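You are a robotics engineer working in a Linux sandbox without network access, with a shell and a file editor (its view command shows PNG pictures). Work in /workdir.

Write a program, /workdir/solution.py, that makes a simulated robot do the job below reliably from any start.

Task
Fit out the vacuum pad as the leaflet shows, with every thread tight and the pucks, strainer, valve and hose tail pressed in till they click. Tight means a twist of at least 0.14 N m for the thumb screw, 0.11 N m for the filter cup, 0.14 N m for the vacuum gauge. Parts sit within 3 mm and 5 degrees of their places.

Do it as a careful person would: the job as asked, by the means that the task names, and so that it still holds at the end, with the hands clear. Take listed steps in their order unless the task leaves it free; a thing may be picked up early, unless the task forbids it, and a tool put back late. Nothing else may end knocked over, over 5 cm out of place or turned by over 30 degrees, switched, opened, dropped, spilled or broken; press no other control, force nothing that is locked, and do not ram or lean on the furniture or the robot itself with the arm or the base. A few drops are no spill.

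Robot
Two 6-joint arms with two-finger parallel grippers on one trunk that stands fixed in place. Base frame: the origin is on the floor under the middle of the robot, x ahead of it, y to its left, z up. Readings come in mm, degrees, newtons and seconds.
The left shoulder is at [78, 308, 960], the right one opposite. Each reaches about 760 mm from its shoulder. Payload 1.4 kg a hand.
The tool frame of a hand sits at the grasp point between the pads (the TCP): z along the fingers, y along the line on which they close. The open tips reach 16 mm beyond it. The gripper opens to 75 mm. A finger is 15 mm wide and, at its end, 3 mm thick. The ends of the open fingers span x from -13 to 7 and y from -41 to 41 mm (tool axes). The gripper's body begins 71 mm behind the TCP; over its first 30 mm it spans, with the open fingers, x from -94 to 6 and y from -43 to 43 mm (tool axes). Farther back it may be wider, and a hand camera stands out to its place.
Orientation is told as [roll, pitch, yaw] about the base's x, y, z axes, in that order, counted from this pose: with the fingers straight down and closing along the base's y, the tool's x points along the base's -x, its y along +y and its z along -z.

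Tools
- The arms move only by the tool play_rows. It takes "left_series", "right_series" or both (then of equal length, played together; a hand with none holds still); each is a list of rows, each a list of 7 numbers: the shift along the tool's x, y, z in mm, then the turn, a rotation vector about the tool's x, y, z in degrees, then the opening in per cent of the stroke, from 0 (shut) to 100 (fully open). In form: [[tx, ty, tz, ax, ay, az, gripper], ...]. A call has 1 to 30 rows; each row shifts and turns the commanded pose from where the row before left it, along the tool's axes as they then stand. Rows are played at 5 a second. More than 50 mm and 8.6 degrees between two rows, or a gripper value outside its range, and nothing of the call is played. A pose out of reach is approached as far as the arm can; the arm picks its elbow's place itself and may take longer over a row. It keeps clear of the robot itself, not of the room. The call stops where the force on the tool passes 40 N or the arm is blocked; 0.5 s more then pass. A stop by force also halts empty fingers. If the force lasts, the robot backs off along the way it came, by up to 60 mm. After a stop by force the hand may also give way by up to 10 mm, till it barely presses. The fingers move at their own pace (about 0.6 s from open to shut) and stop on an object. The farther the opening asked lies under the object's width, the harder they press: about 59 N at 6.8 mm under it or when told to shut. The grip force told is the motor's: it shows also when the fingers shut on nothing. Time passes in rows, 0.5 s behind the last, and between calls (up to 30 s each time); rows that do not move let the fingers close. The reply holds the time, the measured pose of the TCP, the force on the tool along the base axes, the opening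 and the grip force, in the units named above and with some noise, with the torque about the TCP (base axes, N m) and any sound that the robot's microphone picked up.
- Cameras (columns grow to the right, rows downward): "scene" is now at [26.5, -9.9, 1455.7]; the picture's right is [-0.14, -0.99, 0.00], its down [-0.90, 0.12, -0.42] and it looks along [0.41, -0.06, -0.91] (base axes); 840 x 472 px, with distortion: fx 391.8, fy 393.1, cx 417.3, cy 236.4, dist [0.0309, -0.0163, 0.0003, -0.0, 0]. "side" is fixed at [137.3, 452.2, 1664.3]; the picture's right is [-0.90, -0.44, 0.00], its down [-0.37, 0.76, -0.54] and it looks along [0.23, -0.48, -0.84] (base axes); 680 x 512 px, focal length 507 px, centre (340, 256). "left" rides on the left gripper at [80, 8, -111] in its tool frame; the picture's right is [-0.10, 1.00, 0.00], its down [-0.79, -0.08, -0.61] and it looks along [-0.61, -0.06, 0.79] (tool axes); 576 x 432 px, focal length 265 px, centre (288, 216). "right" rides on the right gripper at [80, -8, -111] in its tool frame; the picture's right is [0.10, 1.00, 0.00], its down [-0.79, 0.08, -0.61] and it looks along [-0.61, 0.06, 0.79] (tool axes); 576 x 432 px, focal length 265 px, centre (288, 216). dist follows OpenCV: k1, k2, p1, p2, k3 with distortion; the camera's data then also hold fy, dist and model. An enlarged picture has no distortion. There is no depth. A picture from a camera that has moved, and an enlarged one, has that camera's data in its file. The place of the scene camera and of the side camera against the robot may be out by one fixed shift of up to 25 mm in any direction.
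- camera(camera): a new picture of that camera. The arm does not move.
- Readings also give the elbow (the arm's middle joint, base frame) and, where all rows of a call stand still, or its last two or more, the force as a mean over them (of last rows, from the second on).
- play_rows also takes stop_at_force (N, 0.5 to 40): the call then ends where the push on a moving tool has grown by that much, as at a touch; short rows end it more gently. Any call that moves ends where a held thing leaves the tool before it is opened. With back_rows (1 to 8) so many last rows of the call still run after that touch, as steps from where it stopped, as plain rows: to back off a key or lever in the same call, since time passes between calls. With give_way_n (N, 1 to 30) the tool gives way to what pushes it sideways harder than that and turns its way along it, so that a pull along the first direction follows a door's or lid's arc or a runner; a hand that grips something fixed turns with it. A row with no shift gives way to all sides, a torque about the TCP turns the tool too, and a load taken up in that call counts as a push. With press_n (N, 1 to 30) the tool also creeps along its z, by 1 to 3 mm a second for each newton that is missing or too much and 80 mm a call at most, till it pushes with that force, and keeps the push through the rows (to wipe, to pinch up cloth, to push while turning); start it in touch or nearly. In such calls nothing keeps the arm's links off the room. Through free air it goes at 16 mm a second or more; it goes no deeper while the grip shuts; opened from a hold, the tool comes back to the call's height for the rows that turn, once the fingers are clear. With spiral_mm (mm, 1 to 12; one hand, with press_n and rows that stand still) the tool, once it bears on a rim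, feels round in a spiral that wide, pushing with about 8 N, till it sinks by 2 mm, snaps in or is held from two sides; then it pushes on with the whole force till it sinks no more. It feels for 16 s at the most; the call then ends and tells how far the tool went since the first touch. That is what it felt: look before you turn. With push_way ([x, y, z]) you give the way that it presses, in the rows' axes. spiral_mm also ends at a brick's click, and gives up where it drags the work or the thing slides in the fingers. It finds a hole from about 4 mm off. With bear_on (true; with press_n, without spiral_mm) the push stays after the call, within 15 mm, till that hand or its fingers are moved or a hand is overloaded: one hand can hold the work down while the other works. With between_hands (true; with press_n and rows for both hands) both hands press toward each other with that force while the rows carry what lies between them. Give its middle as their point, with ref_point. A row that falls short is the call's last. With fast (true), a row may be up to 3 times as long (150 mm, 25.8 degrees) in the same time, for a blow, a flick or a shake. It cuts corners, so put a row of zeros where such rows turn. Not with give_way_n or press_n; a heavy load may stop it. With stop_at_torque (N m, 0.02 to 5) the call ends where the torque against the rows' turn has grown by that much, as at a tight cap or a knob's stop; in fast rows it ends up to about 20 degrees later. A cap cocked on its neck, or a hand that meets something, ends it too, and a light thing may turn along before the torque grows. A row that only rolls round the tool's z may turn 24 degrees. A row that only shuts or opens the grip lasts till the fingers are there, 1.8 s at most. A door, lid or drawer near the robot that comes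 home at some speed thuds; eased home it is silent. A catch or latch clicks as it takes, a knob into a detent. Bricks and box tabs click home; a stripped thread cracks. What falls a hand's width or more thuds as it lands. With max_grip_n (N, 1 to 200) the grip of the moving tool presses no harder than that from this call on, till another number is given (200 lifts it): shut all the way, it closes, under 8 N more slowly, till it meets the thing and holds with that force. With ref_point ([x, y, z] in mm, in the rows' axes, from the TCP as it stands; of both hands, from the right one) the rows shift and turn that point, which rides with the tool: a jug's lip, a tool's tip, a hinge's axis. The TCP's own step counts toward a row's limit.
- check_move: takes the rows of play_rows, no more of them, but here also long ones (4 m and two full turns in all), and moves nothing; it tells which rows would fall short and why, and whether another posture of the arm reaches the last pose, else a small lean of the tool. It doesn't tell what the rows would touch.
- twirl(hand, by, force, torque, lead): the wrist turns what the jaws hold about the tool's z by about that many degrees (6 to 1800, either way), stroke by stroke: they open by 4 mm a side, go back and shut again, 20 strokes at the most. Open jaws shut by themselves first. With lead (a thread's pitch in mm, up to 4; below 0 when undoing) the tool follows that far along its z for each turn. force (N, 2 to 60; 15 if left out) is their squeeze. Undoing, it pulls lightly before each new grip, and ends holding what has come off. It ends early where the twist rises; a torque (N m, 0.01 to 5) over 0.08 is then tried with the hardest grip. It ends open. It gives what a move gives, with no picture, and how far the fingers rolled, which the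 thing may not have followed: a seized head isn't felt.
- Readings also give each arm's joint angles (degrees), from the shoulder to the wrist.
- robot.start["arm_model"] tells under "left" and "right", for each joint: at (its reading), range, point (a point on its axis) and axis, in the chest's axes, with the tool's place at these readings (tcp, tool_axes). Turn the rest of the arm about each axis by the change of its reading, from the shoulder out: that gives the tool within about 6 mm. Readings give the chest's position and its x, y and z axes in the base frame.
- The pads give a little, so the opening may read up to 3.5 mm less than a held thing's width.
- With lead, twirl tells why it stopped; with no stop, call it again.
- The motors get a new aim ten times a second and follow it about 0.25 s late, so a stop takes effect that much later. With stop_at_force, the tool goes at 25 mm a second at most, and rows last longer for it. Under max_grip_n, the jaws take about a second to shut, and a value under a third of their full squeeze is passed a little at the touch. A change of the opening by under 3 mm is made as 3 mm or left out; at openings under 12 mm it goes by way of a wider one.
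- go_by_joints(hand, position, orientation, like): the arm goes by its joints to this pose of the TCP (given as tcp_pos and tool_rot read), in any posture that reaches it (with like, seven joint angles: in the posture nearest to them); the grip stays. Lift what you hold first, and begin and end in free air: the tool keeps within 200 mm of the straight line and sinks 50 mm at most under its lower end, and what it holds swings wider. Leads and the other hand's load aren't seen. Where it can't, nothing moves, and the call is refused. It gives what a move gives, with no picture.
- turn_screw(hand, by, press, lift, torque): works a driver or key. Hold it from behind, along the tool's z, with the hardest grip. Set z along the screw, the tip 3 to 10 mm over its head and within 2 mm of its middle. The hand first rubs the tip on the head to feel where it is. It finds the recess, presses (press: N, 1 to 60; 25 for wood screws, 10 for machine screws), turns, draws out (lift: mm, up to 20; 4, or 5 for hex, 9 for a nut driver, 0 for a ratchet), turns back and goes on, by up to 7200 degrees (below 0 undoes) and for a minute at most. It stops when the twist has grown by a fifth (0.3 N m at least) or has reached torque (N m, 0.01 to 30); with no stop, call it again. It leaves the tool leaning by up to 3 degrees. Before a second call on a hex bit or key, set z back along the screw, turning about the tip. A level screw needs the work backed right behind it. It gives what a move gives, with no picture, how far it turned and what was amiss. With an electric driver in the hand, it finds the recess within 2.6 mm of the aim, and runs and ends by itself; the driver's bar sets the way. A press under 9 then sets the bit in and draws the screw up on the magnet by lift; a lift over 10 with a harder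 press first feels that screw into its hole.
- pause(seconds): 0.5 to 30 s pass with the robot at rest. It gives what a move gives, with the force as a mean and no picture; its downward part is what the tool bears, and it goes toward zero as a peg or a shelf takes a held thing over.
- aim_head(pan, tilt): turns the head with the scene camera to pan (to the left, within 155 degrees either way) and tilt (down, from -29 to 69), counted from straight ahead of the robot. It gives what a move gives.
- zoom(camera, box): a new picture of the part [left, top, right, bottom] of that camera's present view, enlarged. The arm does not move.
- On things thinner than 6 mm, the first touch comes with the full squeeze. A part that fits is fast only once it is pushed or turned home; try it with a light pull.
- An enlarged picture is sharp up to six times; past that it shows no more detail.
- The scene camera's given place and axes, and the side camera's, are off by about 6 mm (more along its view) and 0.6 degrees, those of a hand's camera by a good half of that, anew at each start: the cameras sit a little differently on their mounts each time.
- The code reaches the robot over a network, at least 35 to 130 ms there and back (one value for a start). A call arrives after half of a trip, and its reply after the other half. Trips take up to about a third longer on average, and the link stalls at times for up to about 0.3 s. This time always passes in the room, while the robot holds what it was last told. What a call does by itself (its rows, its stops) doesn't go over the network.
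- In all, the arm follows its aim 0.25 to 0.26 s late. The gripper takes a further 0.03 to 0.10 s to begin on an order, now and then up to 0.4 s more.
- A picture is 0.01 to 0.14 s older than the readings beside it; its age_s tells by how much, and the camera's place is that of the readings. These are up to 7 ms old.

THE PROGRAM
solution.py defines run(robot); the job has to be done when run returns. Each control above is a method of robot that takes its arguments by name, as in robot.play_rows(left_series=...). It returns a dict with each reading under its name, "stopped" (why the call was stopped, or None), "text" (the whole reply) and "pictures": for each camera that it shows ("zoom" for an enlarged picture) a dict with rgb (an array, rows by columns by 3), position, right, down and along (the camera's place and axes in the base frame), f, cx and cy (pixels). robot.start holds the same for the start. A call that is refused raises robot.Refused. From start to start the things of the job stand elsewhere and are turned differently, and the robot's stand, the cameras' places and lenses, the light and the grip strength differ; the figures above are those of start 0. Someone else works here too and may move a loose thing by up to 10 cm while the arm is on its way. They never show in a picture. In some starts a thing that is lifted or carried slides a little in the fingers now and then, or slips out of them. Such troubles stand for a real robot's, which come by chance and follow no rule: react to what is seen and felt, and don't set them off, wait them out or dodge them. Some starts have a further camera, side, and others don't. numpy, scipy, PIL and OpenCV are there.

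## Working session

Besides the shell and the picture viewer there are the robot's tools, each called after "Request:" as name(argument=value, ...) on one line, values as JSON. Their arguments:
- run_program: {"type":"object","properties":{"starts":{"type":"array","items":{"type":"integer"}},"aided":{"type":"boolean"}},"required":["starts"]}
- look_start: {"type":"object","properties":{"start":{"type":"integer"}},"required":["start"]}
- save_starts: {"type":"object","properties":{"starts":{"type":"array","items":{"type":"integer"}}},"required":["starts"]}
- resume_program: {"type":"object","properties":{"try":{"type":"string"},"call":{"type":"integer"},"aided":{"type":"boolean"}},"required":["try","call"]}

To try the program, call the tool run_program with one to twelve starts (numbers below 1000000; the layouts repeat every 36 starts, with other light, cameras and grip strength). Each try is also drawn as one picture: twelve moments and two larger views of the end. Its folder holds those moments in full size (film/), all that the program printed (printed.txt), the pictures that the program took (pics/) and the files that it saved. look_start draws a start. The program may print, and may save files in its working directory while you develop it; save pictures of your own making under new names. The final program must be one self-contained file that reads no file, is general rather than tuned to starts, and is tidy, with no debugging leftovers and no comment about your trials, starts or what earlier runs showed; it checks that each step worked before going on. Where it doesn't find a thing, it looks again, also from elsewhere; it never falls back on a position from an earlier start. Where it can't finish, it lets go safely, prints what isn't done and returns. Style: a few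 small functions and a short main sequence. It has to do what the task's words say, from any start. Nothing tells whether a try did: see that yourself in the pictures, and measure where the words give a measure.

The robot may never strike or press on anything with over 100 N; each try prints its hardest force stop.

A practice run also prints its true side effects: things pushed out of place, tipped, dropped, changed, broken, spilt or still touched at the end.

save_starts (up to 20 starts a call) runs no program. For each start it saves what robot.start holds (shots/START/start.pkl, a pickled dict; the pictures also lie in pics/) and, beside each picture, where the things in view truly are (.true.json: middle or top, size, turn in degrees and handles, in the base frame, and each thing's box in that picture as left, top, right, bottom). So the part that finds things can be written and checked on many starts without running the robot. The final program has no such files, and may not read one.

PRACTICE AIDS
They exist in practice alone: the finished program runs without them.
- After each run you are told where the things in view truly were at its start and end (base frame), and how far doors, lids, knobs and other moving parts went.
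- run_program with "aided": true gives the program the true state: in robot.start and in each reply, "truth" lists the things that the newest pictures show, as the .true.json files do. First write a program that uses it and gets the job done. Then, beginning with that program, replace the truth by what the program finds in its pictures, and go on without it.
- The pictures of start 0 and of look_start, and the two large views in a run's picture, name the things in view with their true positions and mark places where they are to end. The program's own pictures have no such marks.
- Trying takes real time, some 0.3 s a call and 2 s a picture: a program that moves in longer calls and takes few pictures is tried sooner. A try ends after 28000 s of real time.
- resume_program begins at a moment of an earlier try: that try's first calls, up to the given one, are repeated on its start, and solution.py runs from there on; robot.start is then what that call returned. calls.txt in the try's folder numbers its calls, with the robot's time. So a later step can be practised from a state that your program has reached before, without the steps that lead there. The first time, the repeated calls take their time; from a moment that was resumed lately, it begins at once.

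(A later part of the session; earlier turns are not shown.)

```bash
cd /workdir && cat src/c_vision.py src/d_survey.py
```

```text
# ---------------------------------------------------------------- fitting shapes to pictures

class View:
    """An undistorted picture with the pose and the lens of its camera."""

    def __init__(self, rgb, C, focal, centre, white=np.ones(3)):
        self.rgb, self.C, self.focal, self.centre, self.white = rgb, C, focal, centre, white
        self.eye, self.size = C[:3, 3], np.array(rgb.shape[1::-1])

    def project(self, points):
        local = (points - self.eye) @ self.C[:3, :3]
        return local[..., :2] / np.maximum(local[..., 2:], 1) * self.focal + self.centre

    def ray(self, pixels):
        flat = (pixels - self.centre) / self.focal
        return np.concatenate([flat, np.ones_like(flat[..., :1])], -1) @ self.C[:3, :3].T

    def on_level(self, pixels, z):
        ray = self.ray(pixels)
        return self.eye + ray * (z - self.eye[2]) / np.minimum(ray[..., 2:], -1e-3)

    def scale(self, point):
        """Pixels per millimetre at a point."""
        return self.focal / max((point - self.eye) @ self.C[:3, 2], 1)

    def inside(self, pixels, rim=2):
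        return ((pixels >= rim) & (pixels <= self.size - 1 - rim)).all(-1)

    def sample(self, pixels, image=None):
        grid = pixels.reshape(len(pixels), -1, 2).astype(np.float32)
        image = self.rgb if image is None else image
        values = cv2.remap(image, grid, None, cv2.INTER_LINEAR, borderMode=cv2.BORDER_REPLICATE)
        return values.reshape(pixels.shape[:-1] + image.shape[2:])

    def edges(self, thing, others=()):
        """The visible edge samples of a thing: indices, points, pixels and outward normals in the picture."""
        index = thing.outline(self.eye, others)
        points, axes = carry(thing.T, thing.shape.points[index]), thing.T[:3, :3].T
        pixels = self.project(points)
        along = self.project(points + 0.1 * thing.shape.tangent[index] @ axes) - pixels
        outward = self.project(points + 0.1 * thing.shape.outward[index] @ axes) - pixels
        normals = unit(along[:, ::-1] * [1, -1])
        normals *= np.where((normals * outward).sum(1) < 0, -1, 1)[:, None]
        weights = thing.shape.length[index] * norm(along, axis=1) / (0.1 * self.scale(thing.middle()))
        return index, points, pixels, normals, weights


def view_of(picture, C=None):
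    if C is None:
        axes = np.column_stack([picture["right"], picture["down"], picture["along"]])
        C = pose(picture["position"], Rotation.from_matrix(axes).as_matrix())
    rgb = cv2.GaussianBlur(picture["rgb"].astype(np.float32), (0, 0), 0.7)
    return View(rgb, C, picture["f"], np.array([picture["cx"], picture["cy"]]) - 0.5)


def nearest_edges(view, pixels, normals, reach):
    """Along each normal, the offset in pixels and the strength of the likeliest edge."""
    pitch = max(0.5, reach / 12)
    offsets = np.arange(-np.ceil(reach / pitch) - 3, np.ceil(reach / pitch) + 3.5) * pitch
    line, across = pixels[:, None] + normals[:, None] * offsets[:, None], normals[:, None, ::-1] * [1, -1]
    profile = np.mean([view.sample(line + k * max(1, pitch) * across) for k in (-2, -1, 0, 1, 2)], 0)
    strength = norm(np.diff(np.log(profile + 25), axis=1), axis=2) / min(pitch, 1)
    slope = norm(np.diff((profile / 255) ** 2.2, axis=1), axis=2)
    offsets = (offsets[1:] + offsets[:-1]) / 2
    peak = (slope >= np.roll(slope, 1, 1)) & (slope >= np.roll(slope, -1, 1)) & (abs(offsets) <= reach)
    score = peak * np.sqrt(strength) * np.exp(-(offsets / reach) ** 2)
    rows, best = np.arange(len(pixels)), np.clip(score.argmax(1), 1, len(offsets) - 2)
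    before, top, after = (slope[rows, best + k] for k in (-1, 0, 1))
    fine = np.clip(0.5 * (before - after) / np.minimum(before - 2 * top + after, -1e-9), -1, 1)
    return offsets[best] + fine * pitch, strength[rows, best] * (score[rows, best] > 0)


def edge_equations(view, thing, others, reach):
    """Rows (d pixel / d step of the thing about its middle), offsets and weights of its edges; reach in mm."""
    _, points, pixels, normals, lengths = view.edges(thing, others)
    seen = view.inside(pixels)
    points, pixels, normals, lengths = points[seen], pixels[seen], normals[seen], lengths[seen]
    if not len(points):
        return np.zeros((0, 6)), np.zeros(0), np.zeros(0), np.zeros(0)
    scale = view.scale(thing.middle())
    offsets, strength = nearest_edges(view, pixels, normals, max(1.5, reach * scale))
    shift = np.stack([((view.project(points + 0.01 * e) - pixels) * normals).sum(1) * 100 for e in (X, Y, Z)], 1)
    rows = np.hstack([shift, np.radians(np.cross(points - thing.middle(), shift))])
    return rows / scale, offsets / scale, np.clip(strength / 0.08, 0, 1) ** 2, lengths


def fit(thing, views, others=(), spread=(10, 10), reaches=(2.5, 1.5, 1, 0.6, 0.4)):
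    """Pull the thing's pose onto the edges in the views; spread says how far (mm, degrees) it may be out.

    Returns the share of its outline that lies on edges, and the information matrix of the pose."""
    prior, total = np.diag(1 / np.repeat(spread, 6 // len(spread)) ** 2.0), np.zeros(6)
    for reach in reaches:
        parts = [edge_equations(view, thing, others, reach) for view in views]
        rows, offsets, clear, lengths = (np.concatenate(column) for column in zip(*parts))
        change = np.zeros(6)
        for _ in range(6):
            agree = 1 / (1 + ((offsets - rows @ change) / (reach / 3)) ** 2)
            weighted = rows.T * (clear * agree ** 2 * lengths / (reach / 2) ** 2 / 5)
            information = weighted @ rows
            change = np.linalg.solve(information + prior, weighted @ offsets - prior @ total)
        total += change
        thing.T = pose(change[:3]) @ about(thing.middle(), turn(change[3:])) @ thing.T
    return (np.sqrt(clear) * (agree > 0.3)) @ lengths / max(lengths.sum(), 1), information


def tones(view, rgb=None):
    """Log brightness, warmth and greenness against the view's white; woods have next to no greenness."""
    logs = np.log(((view.rgb if rgb is None else rgb) + 6) / (view.white + 6)).astype(np.float32)
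    return logs @ np.float32([[1 / 3, 1, -1], [1 / 3, 0, 1.62], [1 / 3, -1, -0.62]])


COLOURS = {  # ranges of brightness, warmth and greenness
    "metal": [(-0.6, 0.5), (-0.06, 0.08), (-0.04, 0.04)], "steel": [(-0.9, 0.5), (-0.1, 0.25), (-0.05, 0.06)],
    "wood": [(-1.4, -0.2), (0.45, 0.72), (-0.08, 0.05)], "pine": [(-1.0, 0.1), (0.3, 0.5), (-0.01, 0.14)],
    "beech": [(-1.4, -0.1), (0.74, 1.05), (-0.08, 0.08)], "bronze": [(-1.9, -0.3), (1.08, 2), (-0.15, 0.1)],
    "brass": [(-1.8, 0.2), (0.6, 2), (0.2, 0.9)], "cream": [(-0.5, 0.5), (0.1, 0.26), (0.06, 0.14)],
    "black": [(-3.5, -1.3), (-0.15, 0.4), (-0.08, 0.08)], "dark": [(-3.5, -1.0), (-0.2, 0.3), (-0.1, 0.1)],
    "blue": [(-2.2, 0), (-2.5, -0.65), (0.1, 1.2)], "red": [(-2.2, 0), (0.5, 2.5), (-2.5, -0.5)],
    "clear": [(-1.2, -0.25), (0, 0.5), (0.1, 0.22)], "paper": [(-0.45, 0.5), (-0.05, 0.15), (-0.04, 0.06)],
}


def likeness(tone, material):
    """From 0 to 1, how much the tones look like the material."""
    low, high = np.array(COLOURS[material], np.float32).T
    return np.exp(-(tone - tone.clip(low, high)) ** 2 @ np.float32([0.2, 0.06, 0.02]) ** -2)


def patch(view, point, half, pitch):
    """A square view aimed at the point, half mm to each side and with pitch mm to a pixel."""
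    size, distance = 2 * int(half / pitch) + 1, norm(point - view.eye)
    C = about(view.eye, swing(view.C[:3, 2], point - view.eye)) @ view.C
    small = View(np.zeros((size, size, 3)), C, distance / pitch, np.full(2, size // 2), view.white)
    pixels = view.project(small.eye + distance * small.ray(np.mgrid[:size, :size].T))
    spots = 0.3 * pitch * view.scale(point) * np.array([[1, 1], [1, -1], [-1, 1], [-1, -1]])
    small.rgb = np.mean([view.sample(pixels + spot) for spot in spots], 0)
    return small, view.inside(pixels)


def cover(view, things, grow):
    """A mask of the pixels that the things cover, grown by some millimetres."""
    mask = np.zeros(view.rgb.shape[:2], np.uint8)
    for thing in things:
        for _, corners in thing.shape.pieces:
            line = cv2.convexHull(np.rint(view.project(carry(thing.T, corners))).astype(np.int32))
            cv2.fillConvexPoly(mask, line, 1)
            cv2.polylines(mask, [line], True, 1, int(2 * grow * view.scale(thing.middle())) + 1)
    return mask > 0


class Matcher:
    """Scores poses of a shape near a point by the edges and colours that a view shows along its outline."""

    def __init__(self, view, shape, point, radius, taken=()):
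        pitch = max(shape.radius / 150, radius / 40, 0.5)
        self.view, valid = patch(view, point, 1.3 * shape.radius + radius + 15, pitch)
        self.span, self.materials = int(radius / pitch), sorted(set(shape.material))
        logs = cv2.GaussianBlur(np.log(self.view.rgb + 25), (0, 0), 0.7)
        slope_u, slope_v = cv2.Sobel(logs, -1, 1, 0) / 8, cv2.Sobel(logs, -1, 0, 1) / 8
        steep, square = np.sqrt((slope_u ** 2 + slope_v ** 2).sum(2)) + 1e-6, np.ones((3, 3))
        crest = (steep / cv2.dilate(steep, square)) ** 4 * (1 - np.exp(-(steep / 0.03) ** 2))
        tone, free = tones(self.view), ~cover(self.view, taken, 0)
        alike = [likeness(tone, material) * free for material in self.materials]
        self.answers = np.zeros((len(alike), 16) + valid.shape, np.float32)
        for k, way in enumerate(turn(Z, np.arange(16) * 22.5)[:, :2, 0].astype(np.float32)):
            edge = crest * (((way[0] * slope_u + way[1] * slope_v) ** 2).sum(2) / steep ** 2) ** 3
            edge = cv2.GaussianBlur(cv2.dilate(edge, square), (0, 0), 0.8)
            for m, colour in enumerate(alike):
                within = np.roll(colour, np.rint((1 + 1 / pitch) * way[::-1]).astype(int), (0, 1))
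                self.answers[m, k] = np.where(valid, (0.2 + 0.8 * within) * (0.25 + 0.75 * edge) - 0.45, 0)

    def slide(self, thing, others, span):
        """Shift the thing to its best place across the view; sets its score and, from 0 to 1, its quality."""
        index, _, pixels, normals, weights = self.view.edges(thing, others)
        windows = np.lib.stride_tricks.sliding_window_view(self.answers, (2 * span + 1,) * 2, (2, 3))
        u, v = np.clip(np.rint(pixels).astype(int) - span, 0, windows.shape[2] - 1).T
        way = np.rint(np.arctan2(normals[:, 1], normals[:, 0]) / np.pi * 8).astype(int) % 16
        material = np.searchsorted(self.materials, thing.shape.material[index])
        scores = np.tensordot(weights.astype(np.float32), windows[material, way, v, u], 1)
        middle, eye = thing.middle(), self.view.eye
        ray = self.view.ray(self.view.project(middle) + np.unravel_index(scores.argmax(), scores.shape)[::-1] - span)
        steep = unit(ray)[2] < -0.5
        thing.T = pose(eye + ray * ((middle - eye)[2] / ray[2] if steep else norm(middle - eye) / norm(ray)) - middle) @ thing.T
        thing.score, thing.quality = scores.max(), 0.45 + scores.max() / max(weights.sum(), 1)
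        return thing


def locate(view, kind, poses, radius, others=(), spread=(10, 10), keep=3, taken=()):
    """The thing that fits the view best, starting from the poses shifted by up to radius mm.

    The others may hide it, and the pixels of the things that are taken do not count for it."""
    things = [Thing(kind, T) for T in poses]
    matcher = Matcher(view, things[0].shape, np.mean([thing.middle() for thing in things], 0), radius, taken)
    for span in matcher.span, matcher.span // 4:
        things = sorted((matcher.slide(thing, others, span) for thing in things), key=lambda thing: -thing.score)[:4 * keep]
    for thing in things[:keep]:
        fit(thing, [view], others, spread)
        matcher.slide(thing, others, 0)
    return max(things[:keep], key=lambda thing: thing.score)


def scatter(thing, view, angles, depth, count):
    """Poses around the thing's own: turned by up to the angles about x, y, z and moved along the line of sight."""
    spread = np.vstack([np.zeros(4), (np.arange(1, count)[:, None] * np.sqrt([2, 3, 5, 7])) % 1 * 2 - 1])
    middle = thing.middle()
    return pose(middle + spread[:, 3:] * depth * unit(middle - view.eye)) @ turn(spread[:, :3] * angles) @ pose(-middle) @ thing.T


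def refine(view, thing, others=(), radius=6, angles=(2, 2, 2), depth=3, spread=(5, 5)):
    """A thing located again near its present pose."""
    return locate(view, thing.kind, scatter(thing, view, angles, depth, 16), radius, others, spread)


def search(view, thing, others, radius):
    """A large thing located again, though it may be far out in place and in attitude."""
    found = locate(view, thing.kind, scatter(thing, view, 6, radius / 2, 60), radius, others, keep=6)
    for _ in range(2):
        again = locate(view, thing.kind, scatter(found, view, 3, 14, 24), 18, others, keep=4)
        found = max(found, again, key=lambda thing: thing.quality)
    return found


# ---------------------------------------------------------------- the table as the head camera sees it

PAD_HEIGHT, BOARD_HEIGHT = 37, 18
SHARP = 1500  # focal length (pixels) of the enlarged view of the table


def match_pad(view, middle, half, yaws, pitch):
    """Best (score, pose) of a flat pattern of the pad, a bright plate on a warm board, around a point."""
    corner, best = np.array([-118, -195, 0]), (-1, None)
    pattern = np.zeros((264 // pitch, 294 // pitch, 2), np.float32)
    pattern[12 // pitch:252 // pitch, 12 // pitch:282 // pitch] = 0, 0.7
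    pattern[24 // pitch:207 // pitch, 120 // pitch:270 // pitch] = 0.8, 0
    grid = np.mgrid[-half:half:pitch, -half:half:pitch, :1].transpose(1, 2, 3, 0)[:, :, 0]
    for yaw in yaws:
        points = carry(pose(middle) @ turn(Z, yaw), grid)
        tone = tones(view, view.sample(view.project(points)))
        scores = cv2.matchTemplate(tone[..., :2].copy(), pattern, cv2.TM_CCOEFF_NORMED)
        if scores.max() > best[0]:
            best = scores.max(), pose(points[np.unravel_index(scores.argmax(), scores.shape)]) @ turn(Z, yaw) @ pose(-corner)
    return best


def spot_pad(view, height=775):
    """A rough pose of the pad anywhere in the view, or None."""
    _, T = match_pad(view, view.on_level(view.centre, height), 600, range(0, 360, 8), 6)
    yaws = rotvec(T)[2] + np.arange(-6, 7, 1.5)
    score, T = max((match_pad(view, T[:3, 3] + rise * Z, 280, yaws, 3) for rise in (-20, 0, 20)), key=lambda found: found[0])
    return T if score > 0.6 else None


def plate_white(view, T):
    """The colour of the bare plate, which serves as white."""
    rgb = view.sample(view.project(carry(T, np.mgrid[-60:61:6, -48:49:6, :1].reshape(3, -1).T)))
    return np.median(rgb[rgb[:, 2] >= np.percentile(rgb[:, 2], 40)], 0)


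def stitch(tiles, overview, focal):
    """One large view from enlarged pictures of a camera, evened out to the overview's exposure."""
    corners = np.vstack([(np.array([[0, 0], tile.size - 1]) - tile.centre) / tile.focal for tile in tiles]) * focal
    low, size = np.floor(corners.min(0)), np.ceil(np.ptp(corners, axis=0)).astype(int)
    total, count = np.zeros((size[1], size[0], 3), np.float32), np.full((size[1], size[0], 1), 1e-6, np.float32)
    for tile in tiles:
        probe = np.mgrid[20:tile.size[0] - 20:8, 20:tile.size[1] - 20:8].T.reshape(-1, 2)
        gain = np.median((overview.sample(overview.project(tile.eye + 500 * tile.ray(probe))) + 1) / (tile.sample(probe) + 1), 0)
        warp = np.column_stack([np.eye(2) * focal / tile.focal, -low - tile.centre * focal / tile.focal])
        weight = np.outer(*(np.minimum(np.arange(n), np.arange(n)[::-1]).clip(0, 20) ** 2 for n in tile.size[::-1]))
        layer = cv2.warpAffine(np.dstack([tile.rgb * gain * weight[..., None], weight]).astype(np.float32), warp, tuple(size))
        total += layer[..., :3]
        count += layer[..., 3:]
    return View(total / count, overview.C, focal, -low, overview.white)


def attitudes(kind):
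    """The ways in which a kind of thing may lie, as rotations."""
    def product(yaws, *tilts):
        return (turn(Z, yaws)[:, None] @ np.array(tilts)).reshape(-1, 4, 4)

    if kind == "manifold":
        return product(np.arange(0, 360, 6), np.eye(4), turn(Y, 13), turn(Y, -13), turn(X, 15), turn(X, -15))
    if kind == "fence":
        return product(np.arange(0, 180, 4), np.eye(4), turn(X, 90), turn(X, -90), turn(X, 180))
    if "strip" in kind:
        return product(np.arange(0, 180, 3), *turn(Y, [0, 12, -12, 27, -27]))
    return np.vstack([turn(Y, [0, 180]), product(np.arange(0, 360, 15), *turn(Y, PARTS[kind].rests)),
                      product(np.arange(0, 360, 30), *turn(Y, [25, 130, 155]))])


def peaks(image, size, least):
    """Pixels at which the blurred image peaks, the highest first and at least size apart."""
    small = cv2.GaussianBlur(cv2.resize(image, None, fx=0.25, fy=0.25, interpolation=cv2.INTER_AREA), (0, 0), size / 12)
    while small.max() > least:
        row, column = np.unravel_index(small.argmax(), small.shape)
        yield np.array([column, row]) * 4 + 1.5
        cv2.circle(small, (int(column), int(row)), int(size / 2), 0, -1)


FLAT = (10, 10, 0.3, 0.05, 0.05, 3)  # how far a thing that stands flat on the table may be out


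def find_fixture(view, kind, place, others):
    """A board or the leaflet near the place where it belongs."""
    poses = (pose(place + np.outer([-60, 0, 60], X))[:, None] @ turn(Z, np.arange(-6, 7, 2))).reshape(-1, 4, 4)
    rough = locate(view, kind, poses, 70, others, FLAT)
    return refine(view, rough, others, 10, (0, 0, 1.5), 0, FLAT)


def find_part(view, kind, free, relief, taken):
    """The best candidate for a part in the free region of a view, or None; the relief is the bare ground."""
    shape, part, best = SHAPES[kind], PARTS[kind], None
    tone = tones(view)
    clue = sum(likeness(tone, material) for material in part.clues) * free
    scale = view.scale(view.on_level(view.size / 2, relief.table))
    for pixel in itertools.islice(peaks(clue.astype(np.float32), part.patch * scale, 0.12), 6):
        point = view.on_level(pixel, relief.table + BOARD_HEIGHT + 8)
        anchor = np.array([-28, 0, 30]) if kind == "manifold" else shape.middle
        poses = attitudes(kind) @ pose(-anchor)
        heights = relief.under(point)[0] - carry(poses, shape.corners)[..., 2].min(1)
        places = view.on_level(np.tile(pixel, (len(poses), 1)), heights[:, None])
        radius = 14 if shape.radius < 40 or kind == "manifold" else 0.85 * shape.radius
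        thing = locate(view, kind, pose(places) @ poses, radius, (), (3, 5), 4, taken)
        best = thing if best is None or thing.score > best.score else best
        if best.quality > 0.85:
            break
    return best
```

```bash
cd /workdir && cat src/e_arm.py src/g_bench.py; cat solution.py; cat dev/ex.py
```

```text
# ---------------------------------------------------------------- the arms

# joint offsets, displacement of the base, displacement of the camera, sag under gravity
ERROR_SIZES = np.array([3, 3, 3, 3, 3, 5] + [8, 8, 8, 0.8, 0.8, 0.8] + [3, 3, 4, 0.4, 0.4, 0.4] + [0.6] * 4)
FRICTION = np.array([0.2, 0.7, 0.6, 0.42, 0.4, 0.42])  # degrees by which each joint trails its command
STIFFNESS = np.array([80, 80, 80, 10, 10, 10])  # N m per radian


class Trouble(Exception):
    """A step did not go as planned."""


class Link:
    """The robot, with its latest readings."""

    def __init__(self, robot):
        self.robot, self.reply = robot, robot.start

    def call(self, control, **arguments):
        try:
            reply = getattr(self.robot, control)(**arguments)
        except self.robot.Refused as refusal:
            raise Trouble(f"{control} was refused: {refusal}") from refusal
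        if "left_tcp_pos" in reply:
            self.reply = reply
        return reply

    def zoom(self, camera, middle, width, size):
        """An enlarged picture about a pixel, kept within a picture of that size."""
        extent = np.minimum(np.rint(width * size / size[0]), size)
        corner = np.rint(np.clip(middle - extent / 2, 0, size - extent))
        return self.call("zoom", camera=camera, box=[int(k) for k in (*corner, *(corner + extent))])["pictures"]["zoom"]


class Hand:
    """One arm, with a model of how its true pose differs from its readings."""

    def __init__(self, link, name):
        self.link, self.name, self.side = link, name, SIDES[name]
        self.errors, self.sightings = np.zeros(len(ERROR_SIZES)), []
        self.white, self.opening = np.full(3, 200.0), 75.0
        self.aim, self.anchored, self.parked = self.read_pose(), False, False
        self.held = self.hold = None  # the thing in the fingers, and its pose in the tool's frame
        self.lens = view_of(link.robot.start["pictures"][name])
        s = self.side
        axes = np.array([[0.0973 * s, -0.7875, -0.6086], [0.9952, 0.0768 * s, 0.0597 * s], [0, -0.6116, 0.7912]])
        self.mount = pose([80.5, -8 * s, -111], Rotation.from_matrix(axes).as_matrix())

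    def reading(self, what):
        return self.link.reply[f"{self.name}_{what}"]

    def joints(self):
        return np.delete(self.reading("joint angles"), 2)

    def read_pose(self):
        axes = Rotation.from_euler("xyz", self.reading("tool_rot"), degrees=True).as_matrix()
        return pose(self.reading("tcp_pos"), axes @ DOWN)

    def truly(self, read, errors=None):
        """The true tool pose for a pose as read."""
        errors = self.errors if errors is None else errors
        q = inverse(self.side, read)[0]
        upper, fore, hand = np.moveaxis(np.sin(np.radians(np.cumsum(q[..., 1:4], -1))), -1, 0)
        zero, (a, b, c, d) = 0 * upper, errors[18:]
        sag = np.stack([zero, a * (upper + 0.6 * fore), b * fore, c * hand, d * np.cos(np.radians(q[..., 4])), zero], -1)
        return self.base(errors) @ forward(self.side, q + errors[:6] + sag) @ inv(forward(self.side, q)) @ read

    def base(self, errors):
        return about([430, 0, 780], step(errors[6:12]))

    def as_read(self, true):
        read = true
        for _ in range(4):
            read = read @ inv(self.truly(read)) @ true
        return read

    def reach(self, true):
        """Joint readings for true tool poses, and their margin to the limits."""
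        a, b = self.errors[18:20]
        return inverse(self.side, inv(self.base(self.errors)) @ true, self.errors[:6] + [0, 1.2 * a, b, 0, 0, 0])

    def pose(self):
        return self.truly(self.read_pose())

    def camera_mount(self, errors=None):
        return self.mount @ step((self.errors if errors is None else errors)[12:18])

    def learn(self, seen):
        """Refit the error model, given the camera's true pose at the present readings."""
        self.sightings.append((self.read_pose(), seen))
        reads, cameras = (np.array(column) for column in zip(*self.sightings))

        def misfit(x):
            errors = x * ERROR_SIZES
            apart = gap(self.truly(reads, errors) @ self.camera_mount(errors), cameras)
            return np.concatenate([(apart / [0.6, 0.6, 0.5, 0.12, 0.12, 0.12]).ravel(), x])

        self.errors = least_squares(misfit, self.errors / ERROR_SIZES, loss="soft_l1", f_scale=2, max_nfev=15).x * ERROR_SIZES

    def fingers(self):
        return gripper(self.pose(), self.reading("grip_width"))[:2]

    def look(self, point=None, half=0):
        """A view from the hand's camera, enlarged to half mm around the point if one is given."""
        C = self.pose() @ self.camera_mount()
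        if point is None:
            picture = self.link.call("camera", camera=self.name)["pictures"][self.name]
        else:
            whole = View(self.lens.rgb, C, self.lens.focal, self.lens.centre)
            width = max(2 * half * whole.scale(point) * 1.4, whole.size[0] / 6)
            picture = self.link.zoom(self.name, whole.project(point), width, whole.size)
        view = view_of(picture, C)
        view.white = self.white
        return view

    def go(self, read):
        """Go to a pose (as read) by the joints, after which the commanded pose is known exactly."""
        angles = Rotation.from_matrix(read[:3, :3] @ DOWN).as_euler("xyz", degrees=True)
        reply = self.link.call("go_by_joints", hand=self.name, position=read[:3, 3].tolist(), orientation=angles.tolist(),
                               like=np.insert(inverse(self.side, read)[0], 2, 0).tolist())
        self.anchored, self.parked = not reply["stopped"], False
        self.aim = read if self.anchored else self.read_pose()

    def play(self, aims, openings=None, **options):
        """Command these poses (as read) one after the other, splitting steps that are too long for a row."""
        path, widths = [self.aim], []
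        for aim, self.opening in zip(aims, [self.opening] * len(aims) if openings is None else openings):
            here = path[-1]
            way = gap(here, aim)
            count = int(max(norm(way[:3]) / 49, norm(way[3:]) / 8.5) / (3 if options.get("fast") else 1)) + 1
            path += [here @ step(way * (k + 1) / count) for k in range(count)]
            widths += [min(100, self.opening / 0.75)] * count
        path = np.array(path)
        rows = np.column_stack([gap(path[:-1], path[1:]), widths]).round(4).tolist()
        for start in range(0, len(rows), 30):
            reply = self.link.call("play_rows", **{f"{self.name}_series": rows[start:start + 30]}, **options)
            self.aim, self.parked = path[-1], False
            if reply["stopped"]:
                self.aim, self.anchored = self.read_pose(), False
                break
        if self.held is not None:
            self.held.T = self.pose() @ self.hold
        if reply["stopped"] and "torque grew" not in reply["stopped"]:
            raise Trouble(reply["stopped"])
        return reply

    def lead(self, poses, push=(0, 0, 0)):
        """Commands for true poses that lead each joint by its friction and by what it gives under the push (N)."""
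        reads = self.as_read(poses)
        q = inverse(self.side, reads)[0]
        motion = np.diff(np.vstack([self.joints(), q]), axis=0)
        for k in range(1, len(q)):
            motion[k] += 0.6 * motion[k - 1]
        tips = forward(self.side, q[:, None] + np.vstack([np.zeros(6), np.eye(6) * 0.01]))[..., :3, 3]
        levers = (tips[:, 1:] - tips[:, :1]) / np.radians(0.01) / 1000
        weight = WEIGHTS.get(self.held.kind, 0) if self.held else 0
        ahead = FRICTION * np.clip(motion / 0.25, -1, 1)
        ahead += np.degrees((levers * (push + weight * Z)[..., None, :]).sum(-1) / STIFFNESS)
        return forward(self.side, q + ahead) @ inv(forward(self.side, q)) @ reads

    def follow(self, poses, push=(0, 0, 0), rest=1, **options):
        aims = self.lead(np.array(poses), push)
        return self.play(np.concatenate([aims] + [aims[-1:]] * rest), **options)

    def line(self, target, pace=25, **options):
        """Go straight to a true pose with at most pace mm to a row."""
        here = self.pose()
        way = gap(here, target)
        count = int(max(norm(way[:3]) / pace, norm(way[3:]) / 7.5)) + 1
        shares = np.arange(1, count + 1)[:, None] / count
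        return self.follow(here @ pose(shares * way[:3]) @ turn(shares * way[3:]), **options)

    def settle(self, target, tolerance=1.2):
        """Go to a true pose and work off what the joints' friction leaves."""
        self.line(target, 10)
        for _ in range(3):
            left = gap(self.read_pose(), self.as_read(target))
            if norm(left[:3]) < tolerance:
                break
            self.play([self.aim @ step(0.6 * left)])

    def grip(self, opening, force=200):
        """Open or shut the fingers; returns how wide they then are."""
        self.play([self.aim], [opening], max_grip_n=force)
        return self.reading("grip_width")

    def travel(self, target, relief, opening=None):
        """Swing to a true pose along the joints, raised as far as the things on the way call for."""
        ends = inverse(self.side, np.array([self.read_pose(), self.as_read(target)]))[0]
        points = hand_skin(self.opening)
        if self.held:
            points = np.vstack([points, carry(self.hold, self.held.shape.skin)])

        def raised(shares, angles):
            q = ends[0] + np.outer(shares, ends[1] - ends[0]) + np.outer(angles, [0, -1, 0, 1, 0, 0])
            return forward(self.side, np.clip(q, LOWEST + 2, HIGHEST - 2))

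        for angle in range(0, 40, 2):
            placed = carry(self.truly(raised(np.linspace(0, 1, 50), [angle])), points)
            if (placed[..., 2] - relief.under(placed)[..., -1]).min() > 10:
                break
        across = int(2 + (abs(ends[1] - ends[0]) / [8, 8, 8, 13, 13, 15]).max())
        ramp = ease(np.arange(1, angle // 3 + 2) / (angle // 3 + 1)) * angle if angle else []
        shares = [0] * len(ramp) + [*ease(np.arange(1, across + 1) / across)] + [1] * len(ramp)
        angles = [*ramp] + [angle] * across + [angle - a for a in ramp]
        self.opening = opening or self.opening
        self.follow(self.truly(raised(shares, angles)), fast=True)
        if not self.anchored:
            self.go(self.aim)
        if norm(gap(self.read_pose(), self.aim)[:3]) > 25:
            self.anchored = False
            raise Trouble(f"the {self.name} arm did not get to its aim")

    def park(self, relief=None):
        """Move out of the head camera's view."""
        place = pose([150, -480 * self.side, 1000], DOWN)
        if not self.parked:
            if relief:
                self.travel(self.truly(place), relief)
            else:
                self.go(place)
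            self.parked = True


# ---------------------------------------------------------------- what the robot knows of the table

TABLE_EDGE = 200  # how far the table reaches from the middle of the boards toward the robot


class Bench:
    """The things on the table, in a frame that is tied to the head camera and levelled by the pad."""

    def __init__(self, robot):
        self.link = Link(robot)
        self.hands = [Hand(self.link, name) for name in SIDES]
        self.loose, self.fitted, self.random = [], [], np.random.default_rng(0)
        for hand in self.hands:
            hand.park()
        self.link.call("aim_head", pan=0, tilt=56)
        self.head = view_of(self.link.call("camera", camera="scene")["pictures"]["scene"])
        overview, view = self.photograph()
        self.head.C = overview.C = view.C = about(view.eye, swing(self.pad.T[:3, 2], Z)) @ view.C
        self.pad.T = about(view.eye, swing(self.pad.T[:3, 2], Z)) @ self.pad.T
        self.table = self.pad.T[2, 3] - PAD_HEIGHT
        middle = self.pad.middle() * [1, 1, 0] + self.table * Z
        self.boards = [find_fixture(view, f"{name} board", middle - 285 * side * Y, [self.pad]) for name, side in SIDES.items()]
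        self.centre = np.mean([board.T[:3, 3] for board in self.boards], 0)
        self.leaflet = find_fixture(overview, "leaflet", self.centre + 185 * X, [self.pad])
        self.view, self.overview = view, overview

    def things(self, *left_out):
        every = [self.pad, *self.boards, self.leaflet, *self.loose, *self.fitted]
        return [thing for thing in every if thing not in left_out and all(thing is not hand.held for hand in self.hands)]

    def relief(self, *left_out):
        return Relief(self.things(*left_out), self.table)

    def photograph(self):
        """An overview and a sharp view of the table from the head camera; also finds the pad in them."""
        head = self.head

        def enlarged(pixel, width):
            return view_of(self.link.zoom("scene", np.array(pixel), width, head.size), head.C)

        overview = enlarged(head.centre, head.size[0])
        rough = spot_pad(overview)
        if rough is None:
            raise Trouble("the pad is not to be seen")
        corners = head.project(carry(rough, [14, -48, -PAD_HEIGHT]) + list(itertools.product((-240, 400), (-550, 550), [0])))
        low, high = np.maximum(corners.min(0), 0), np.minimum(corners.max(0), head.size)
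        extent = head.size * head.focal / SHARP
        counts = np.ceil((high - low - 8) / (extent - 8)).astype(int)
        middles = itertools.product(*map(np.linspace, low + extent / 2, high - extent / 2, counts))
        view = stitch([enlarged(middle, extent[0]) for middle in middles], overview, SHARP)
        view.white = overview.white = plate_white(view, rough)
        pad = refine(view, Thing("pad", rough), self.fitted, 14, (0.5, 0.5, 2), 16, (10, 1))
        self.pad = refine(view, pad, self.fitted, 4, (0.2, 0.2, 0.5), 4, (10, 1))
        return overview, view

    def find_parts(self, view):
        """Look in a view for the parts that are neither fitted nor known to lie somewhere."""
        ground = Relief([self.pad, *self.boards], self.table)
        points = view.on_level(np.mgrid[:view.size[0], :view.size[1]].T, self.table + 10) - self.centre
        free = (points[..., 0] > -TABLE_EDGE) & (points[..., 0] < 330) & (abs(points[..., 1]) < 560)
        free &= ~cover(view, [self.leaflet], 5)
        for kind, part in PARTS.items():
            for _ in range(part.count - sum(thing.kind == kind for thing in self.loose + self.fitted)):
                taken = self.loose + self.fitted
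                plate = [Thing("plate", self.pad.T)] * ("paper" in part.clues)
                thing = find_part(view, kind, free & ~cover(view, taken + plate, 2), ground, taken)
                if thing:
                    self.loose.append(thing)

    def outlooks(self, hand, point, count, relief):
        """Tool poses, as unlike each other as may be, from which the hand's camera sees the point."""
        random, n = self.random, 8000
        leans = turn(random.uniform(-32, 32, (n, 3)) * [1, 1, 0]) @ turn(Z, random.uniform(-180, 180, n))
        ahead = carry(hand.mount, random.uniform(190, 270, (n, 1)) * unit(np.array([0, -0.3, 1])))
        poses = pose(point) @ leans @ pose(axes=DOWN) @ pose(-ahead)
        poses = poses[hand.reach(poses)[1] > 10][:1000]
        poses = poses[relief.room(pose([25, 0, -45]) @ poses, hand_skin(75)) == len(Relief.MARGINS)]
        if len(poses) < count:
            return poses
        q = hand.reach(poses)[0] * [2, 1, 1, 1, 1.5, 0.6]
        chosen = [abs(hand.reach(poses)[0] - hand.joints()).max(1).argmin()]
        while len(chosen) < count:
            chosen.append(np.min([norm(q - q[k], axis=1) for k in chosen], 0).argmax())
        for k in range(1, count):
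            chosen[k:] = sorted(chosen[k:], key=lambda other: abs(q[other] - q[chosen[k - 1]]).max())
        return poses[chosen]

    def calibrate(self, hand, board):
        """Learn the arm's errors from its camera's views of the pad and of the board on its side."""
        relief = Relief(self.things(), self.table + 70)
        for fixture, count in (self.pad, 8), (board, 3):
            for target in self.outlooks(hand, fixture.middle() + 15 * Z, count, relief):
                hand.travel(target, relief)
                view, seen = hand.look(), Thing(fixture.kind, fixture.T)
                if len(hand.sightings) < 4:
                    view.white = plate_white(view, self.pad.T)
                    seen = locate(view, seen.kind, scatter(seen, view, 6, 20, 40), 45, hand.fingers())
                seen = refine(view, seen, hand.fingers(), 12, 2, 6, (10, 10))
                print(" cal", round(seen.quality, 2), (seen.middle() - fixture.middle()).round(1), end=";")  # DEBUG
                if seen.quality > 0.6:
                    hand.learn(fixture.T @ inv(seen.T) @ view.C)
                    if fixture is self.pad:
                        hand.white = 350 * unit(plate_white(view, seen.T))
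        hand.park(relief)
        if len(hand.sightings) < 5:
            raise Trouble(f"the {hand.name} hand's camera does not see the pad")


import sys; sys.path.insert(0,'/workdir/dev')
from ex import *
@safe
def run(robot):
    t0=time.process_time(); b=Bench(robot); sys.stdout=f=open('cal.txt','w'); print(b.pad.middle(),b.pad.quality,[(round(x.quality,2).item(),x.T[:3,3]) for x in b.boards+[b.leaflet]],b.view.size,time.process_time()-t0)
    try:
      for h,bd in zip(b.hands,b.boards): b.calibrate(h,bd); print('\n',h.errors,b.link.reply['time'],time.process_time()-t0)
    finally:
      sys.stdout=sys.__stdout__; f.close(); dump(b,f'/workdir/dev/ck/b{start_no()}.pkl')
import sys,time,os,traceback; sys.path.insert(0,'/workdir/dev')
from lib import *
from dbg import *
np.set_printoptions(precision=1,suppress=True,linewidth=200)
def start_no(): return int(os.getcwd().split('start')[-1].split('_')[0])
def safe(f):
    def run(robot):
        try: f(robot)
        except Exception as e: print('ERR',repr(e),[(os.path.basename(x.filename),x.lineno,x.name) for x in traceback.extract_tb(e.__traceback__)[1:7]])
    return run
def dump(b,path):
    R=b.link.robot; b.link.robot=None; vs=[b.view,b.overview]
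    for v in vs: v.rgb=v.rgb.astype(np.float16)
    pickle.dump(b,open(path,'wb')); b.link.robot=R
    for v in vs: v.rgb=v.rgb.astype(np.float32)
def undump(path):
    b=pickle.load(open(path,'rb'))
    for v in b.view,b.overview: v.rgb=v.rgb.astype(np.float32)
    for t in b.things(): t.shape=SHAPES[t.kind]
    return b
```

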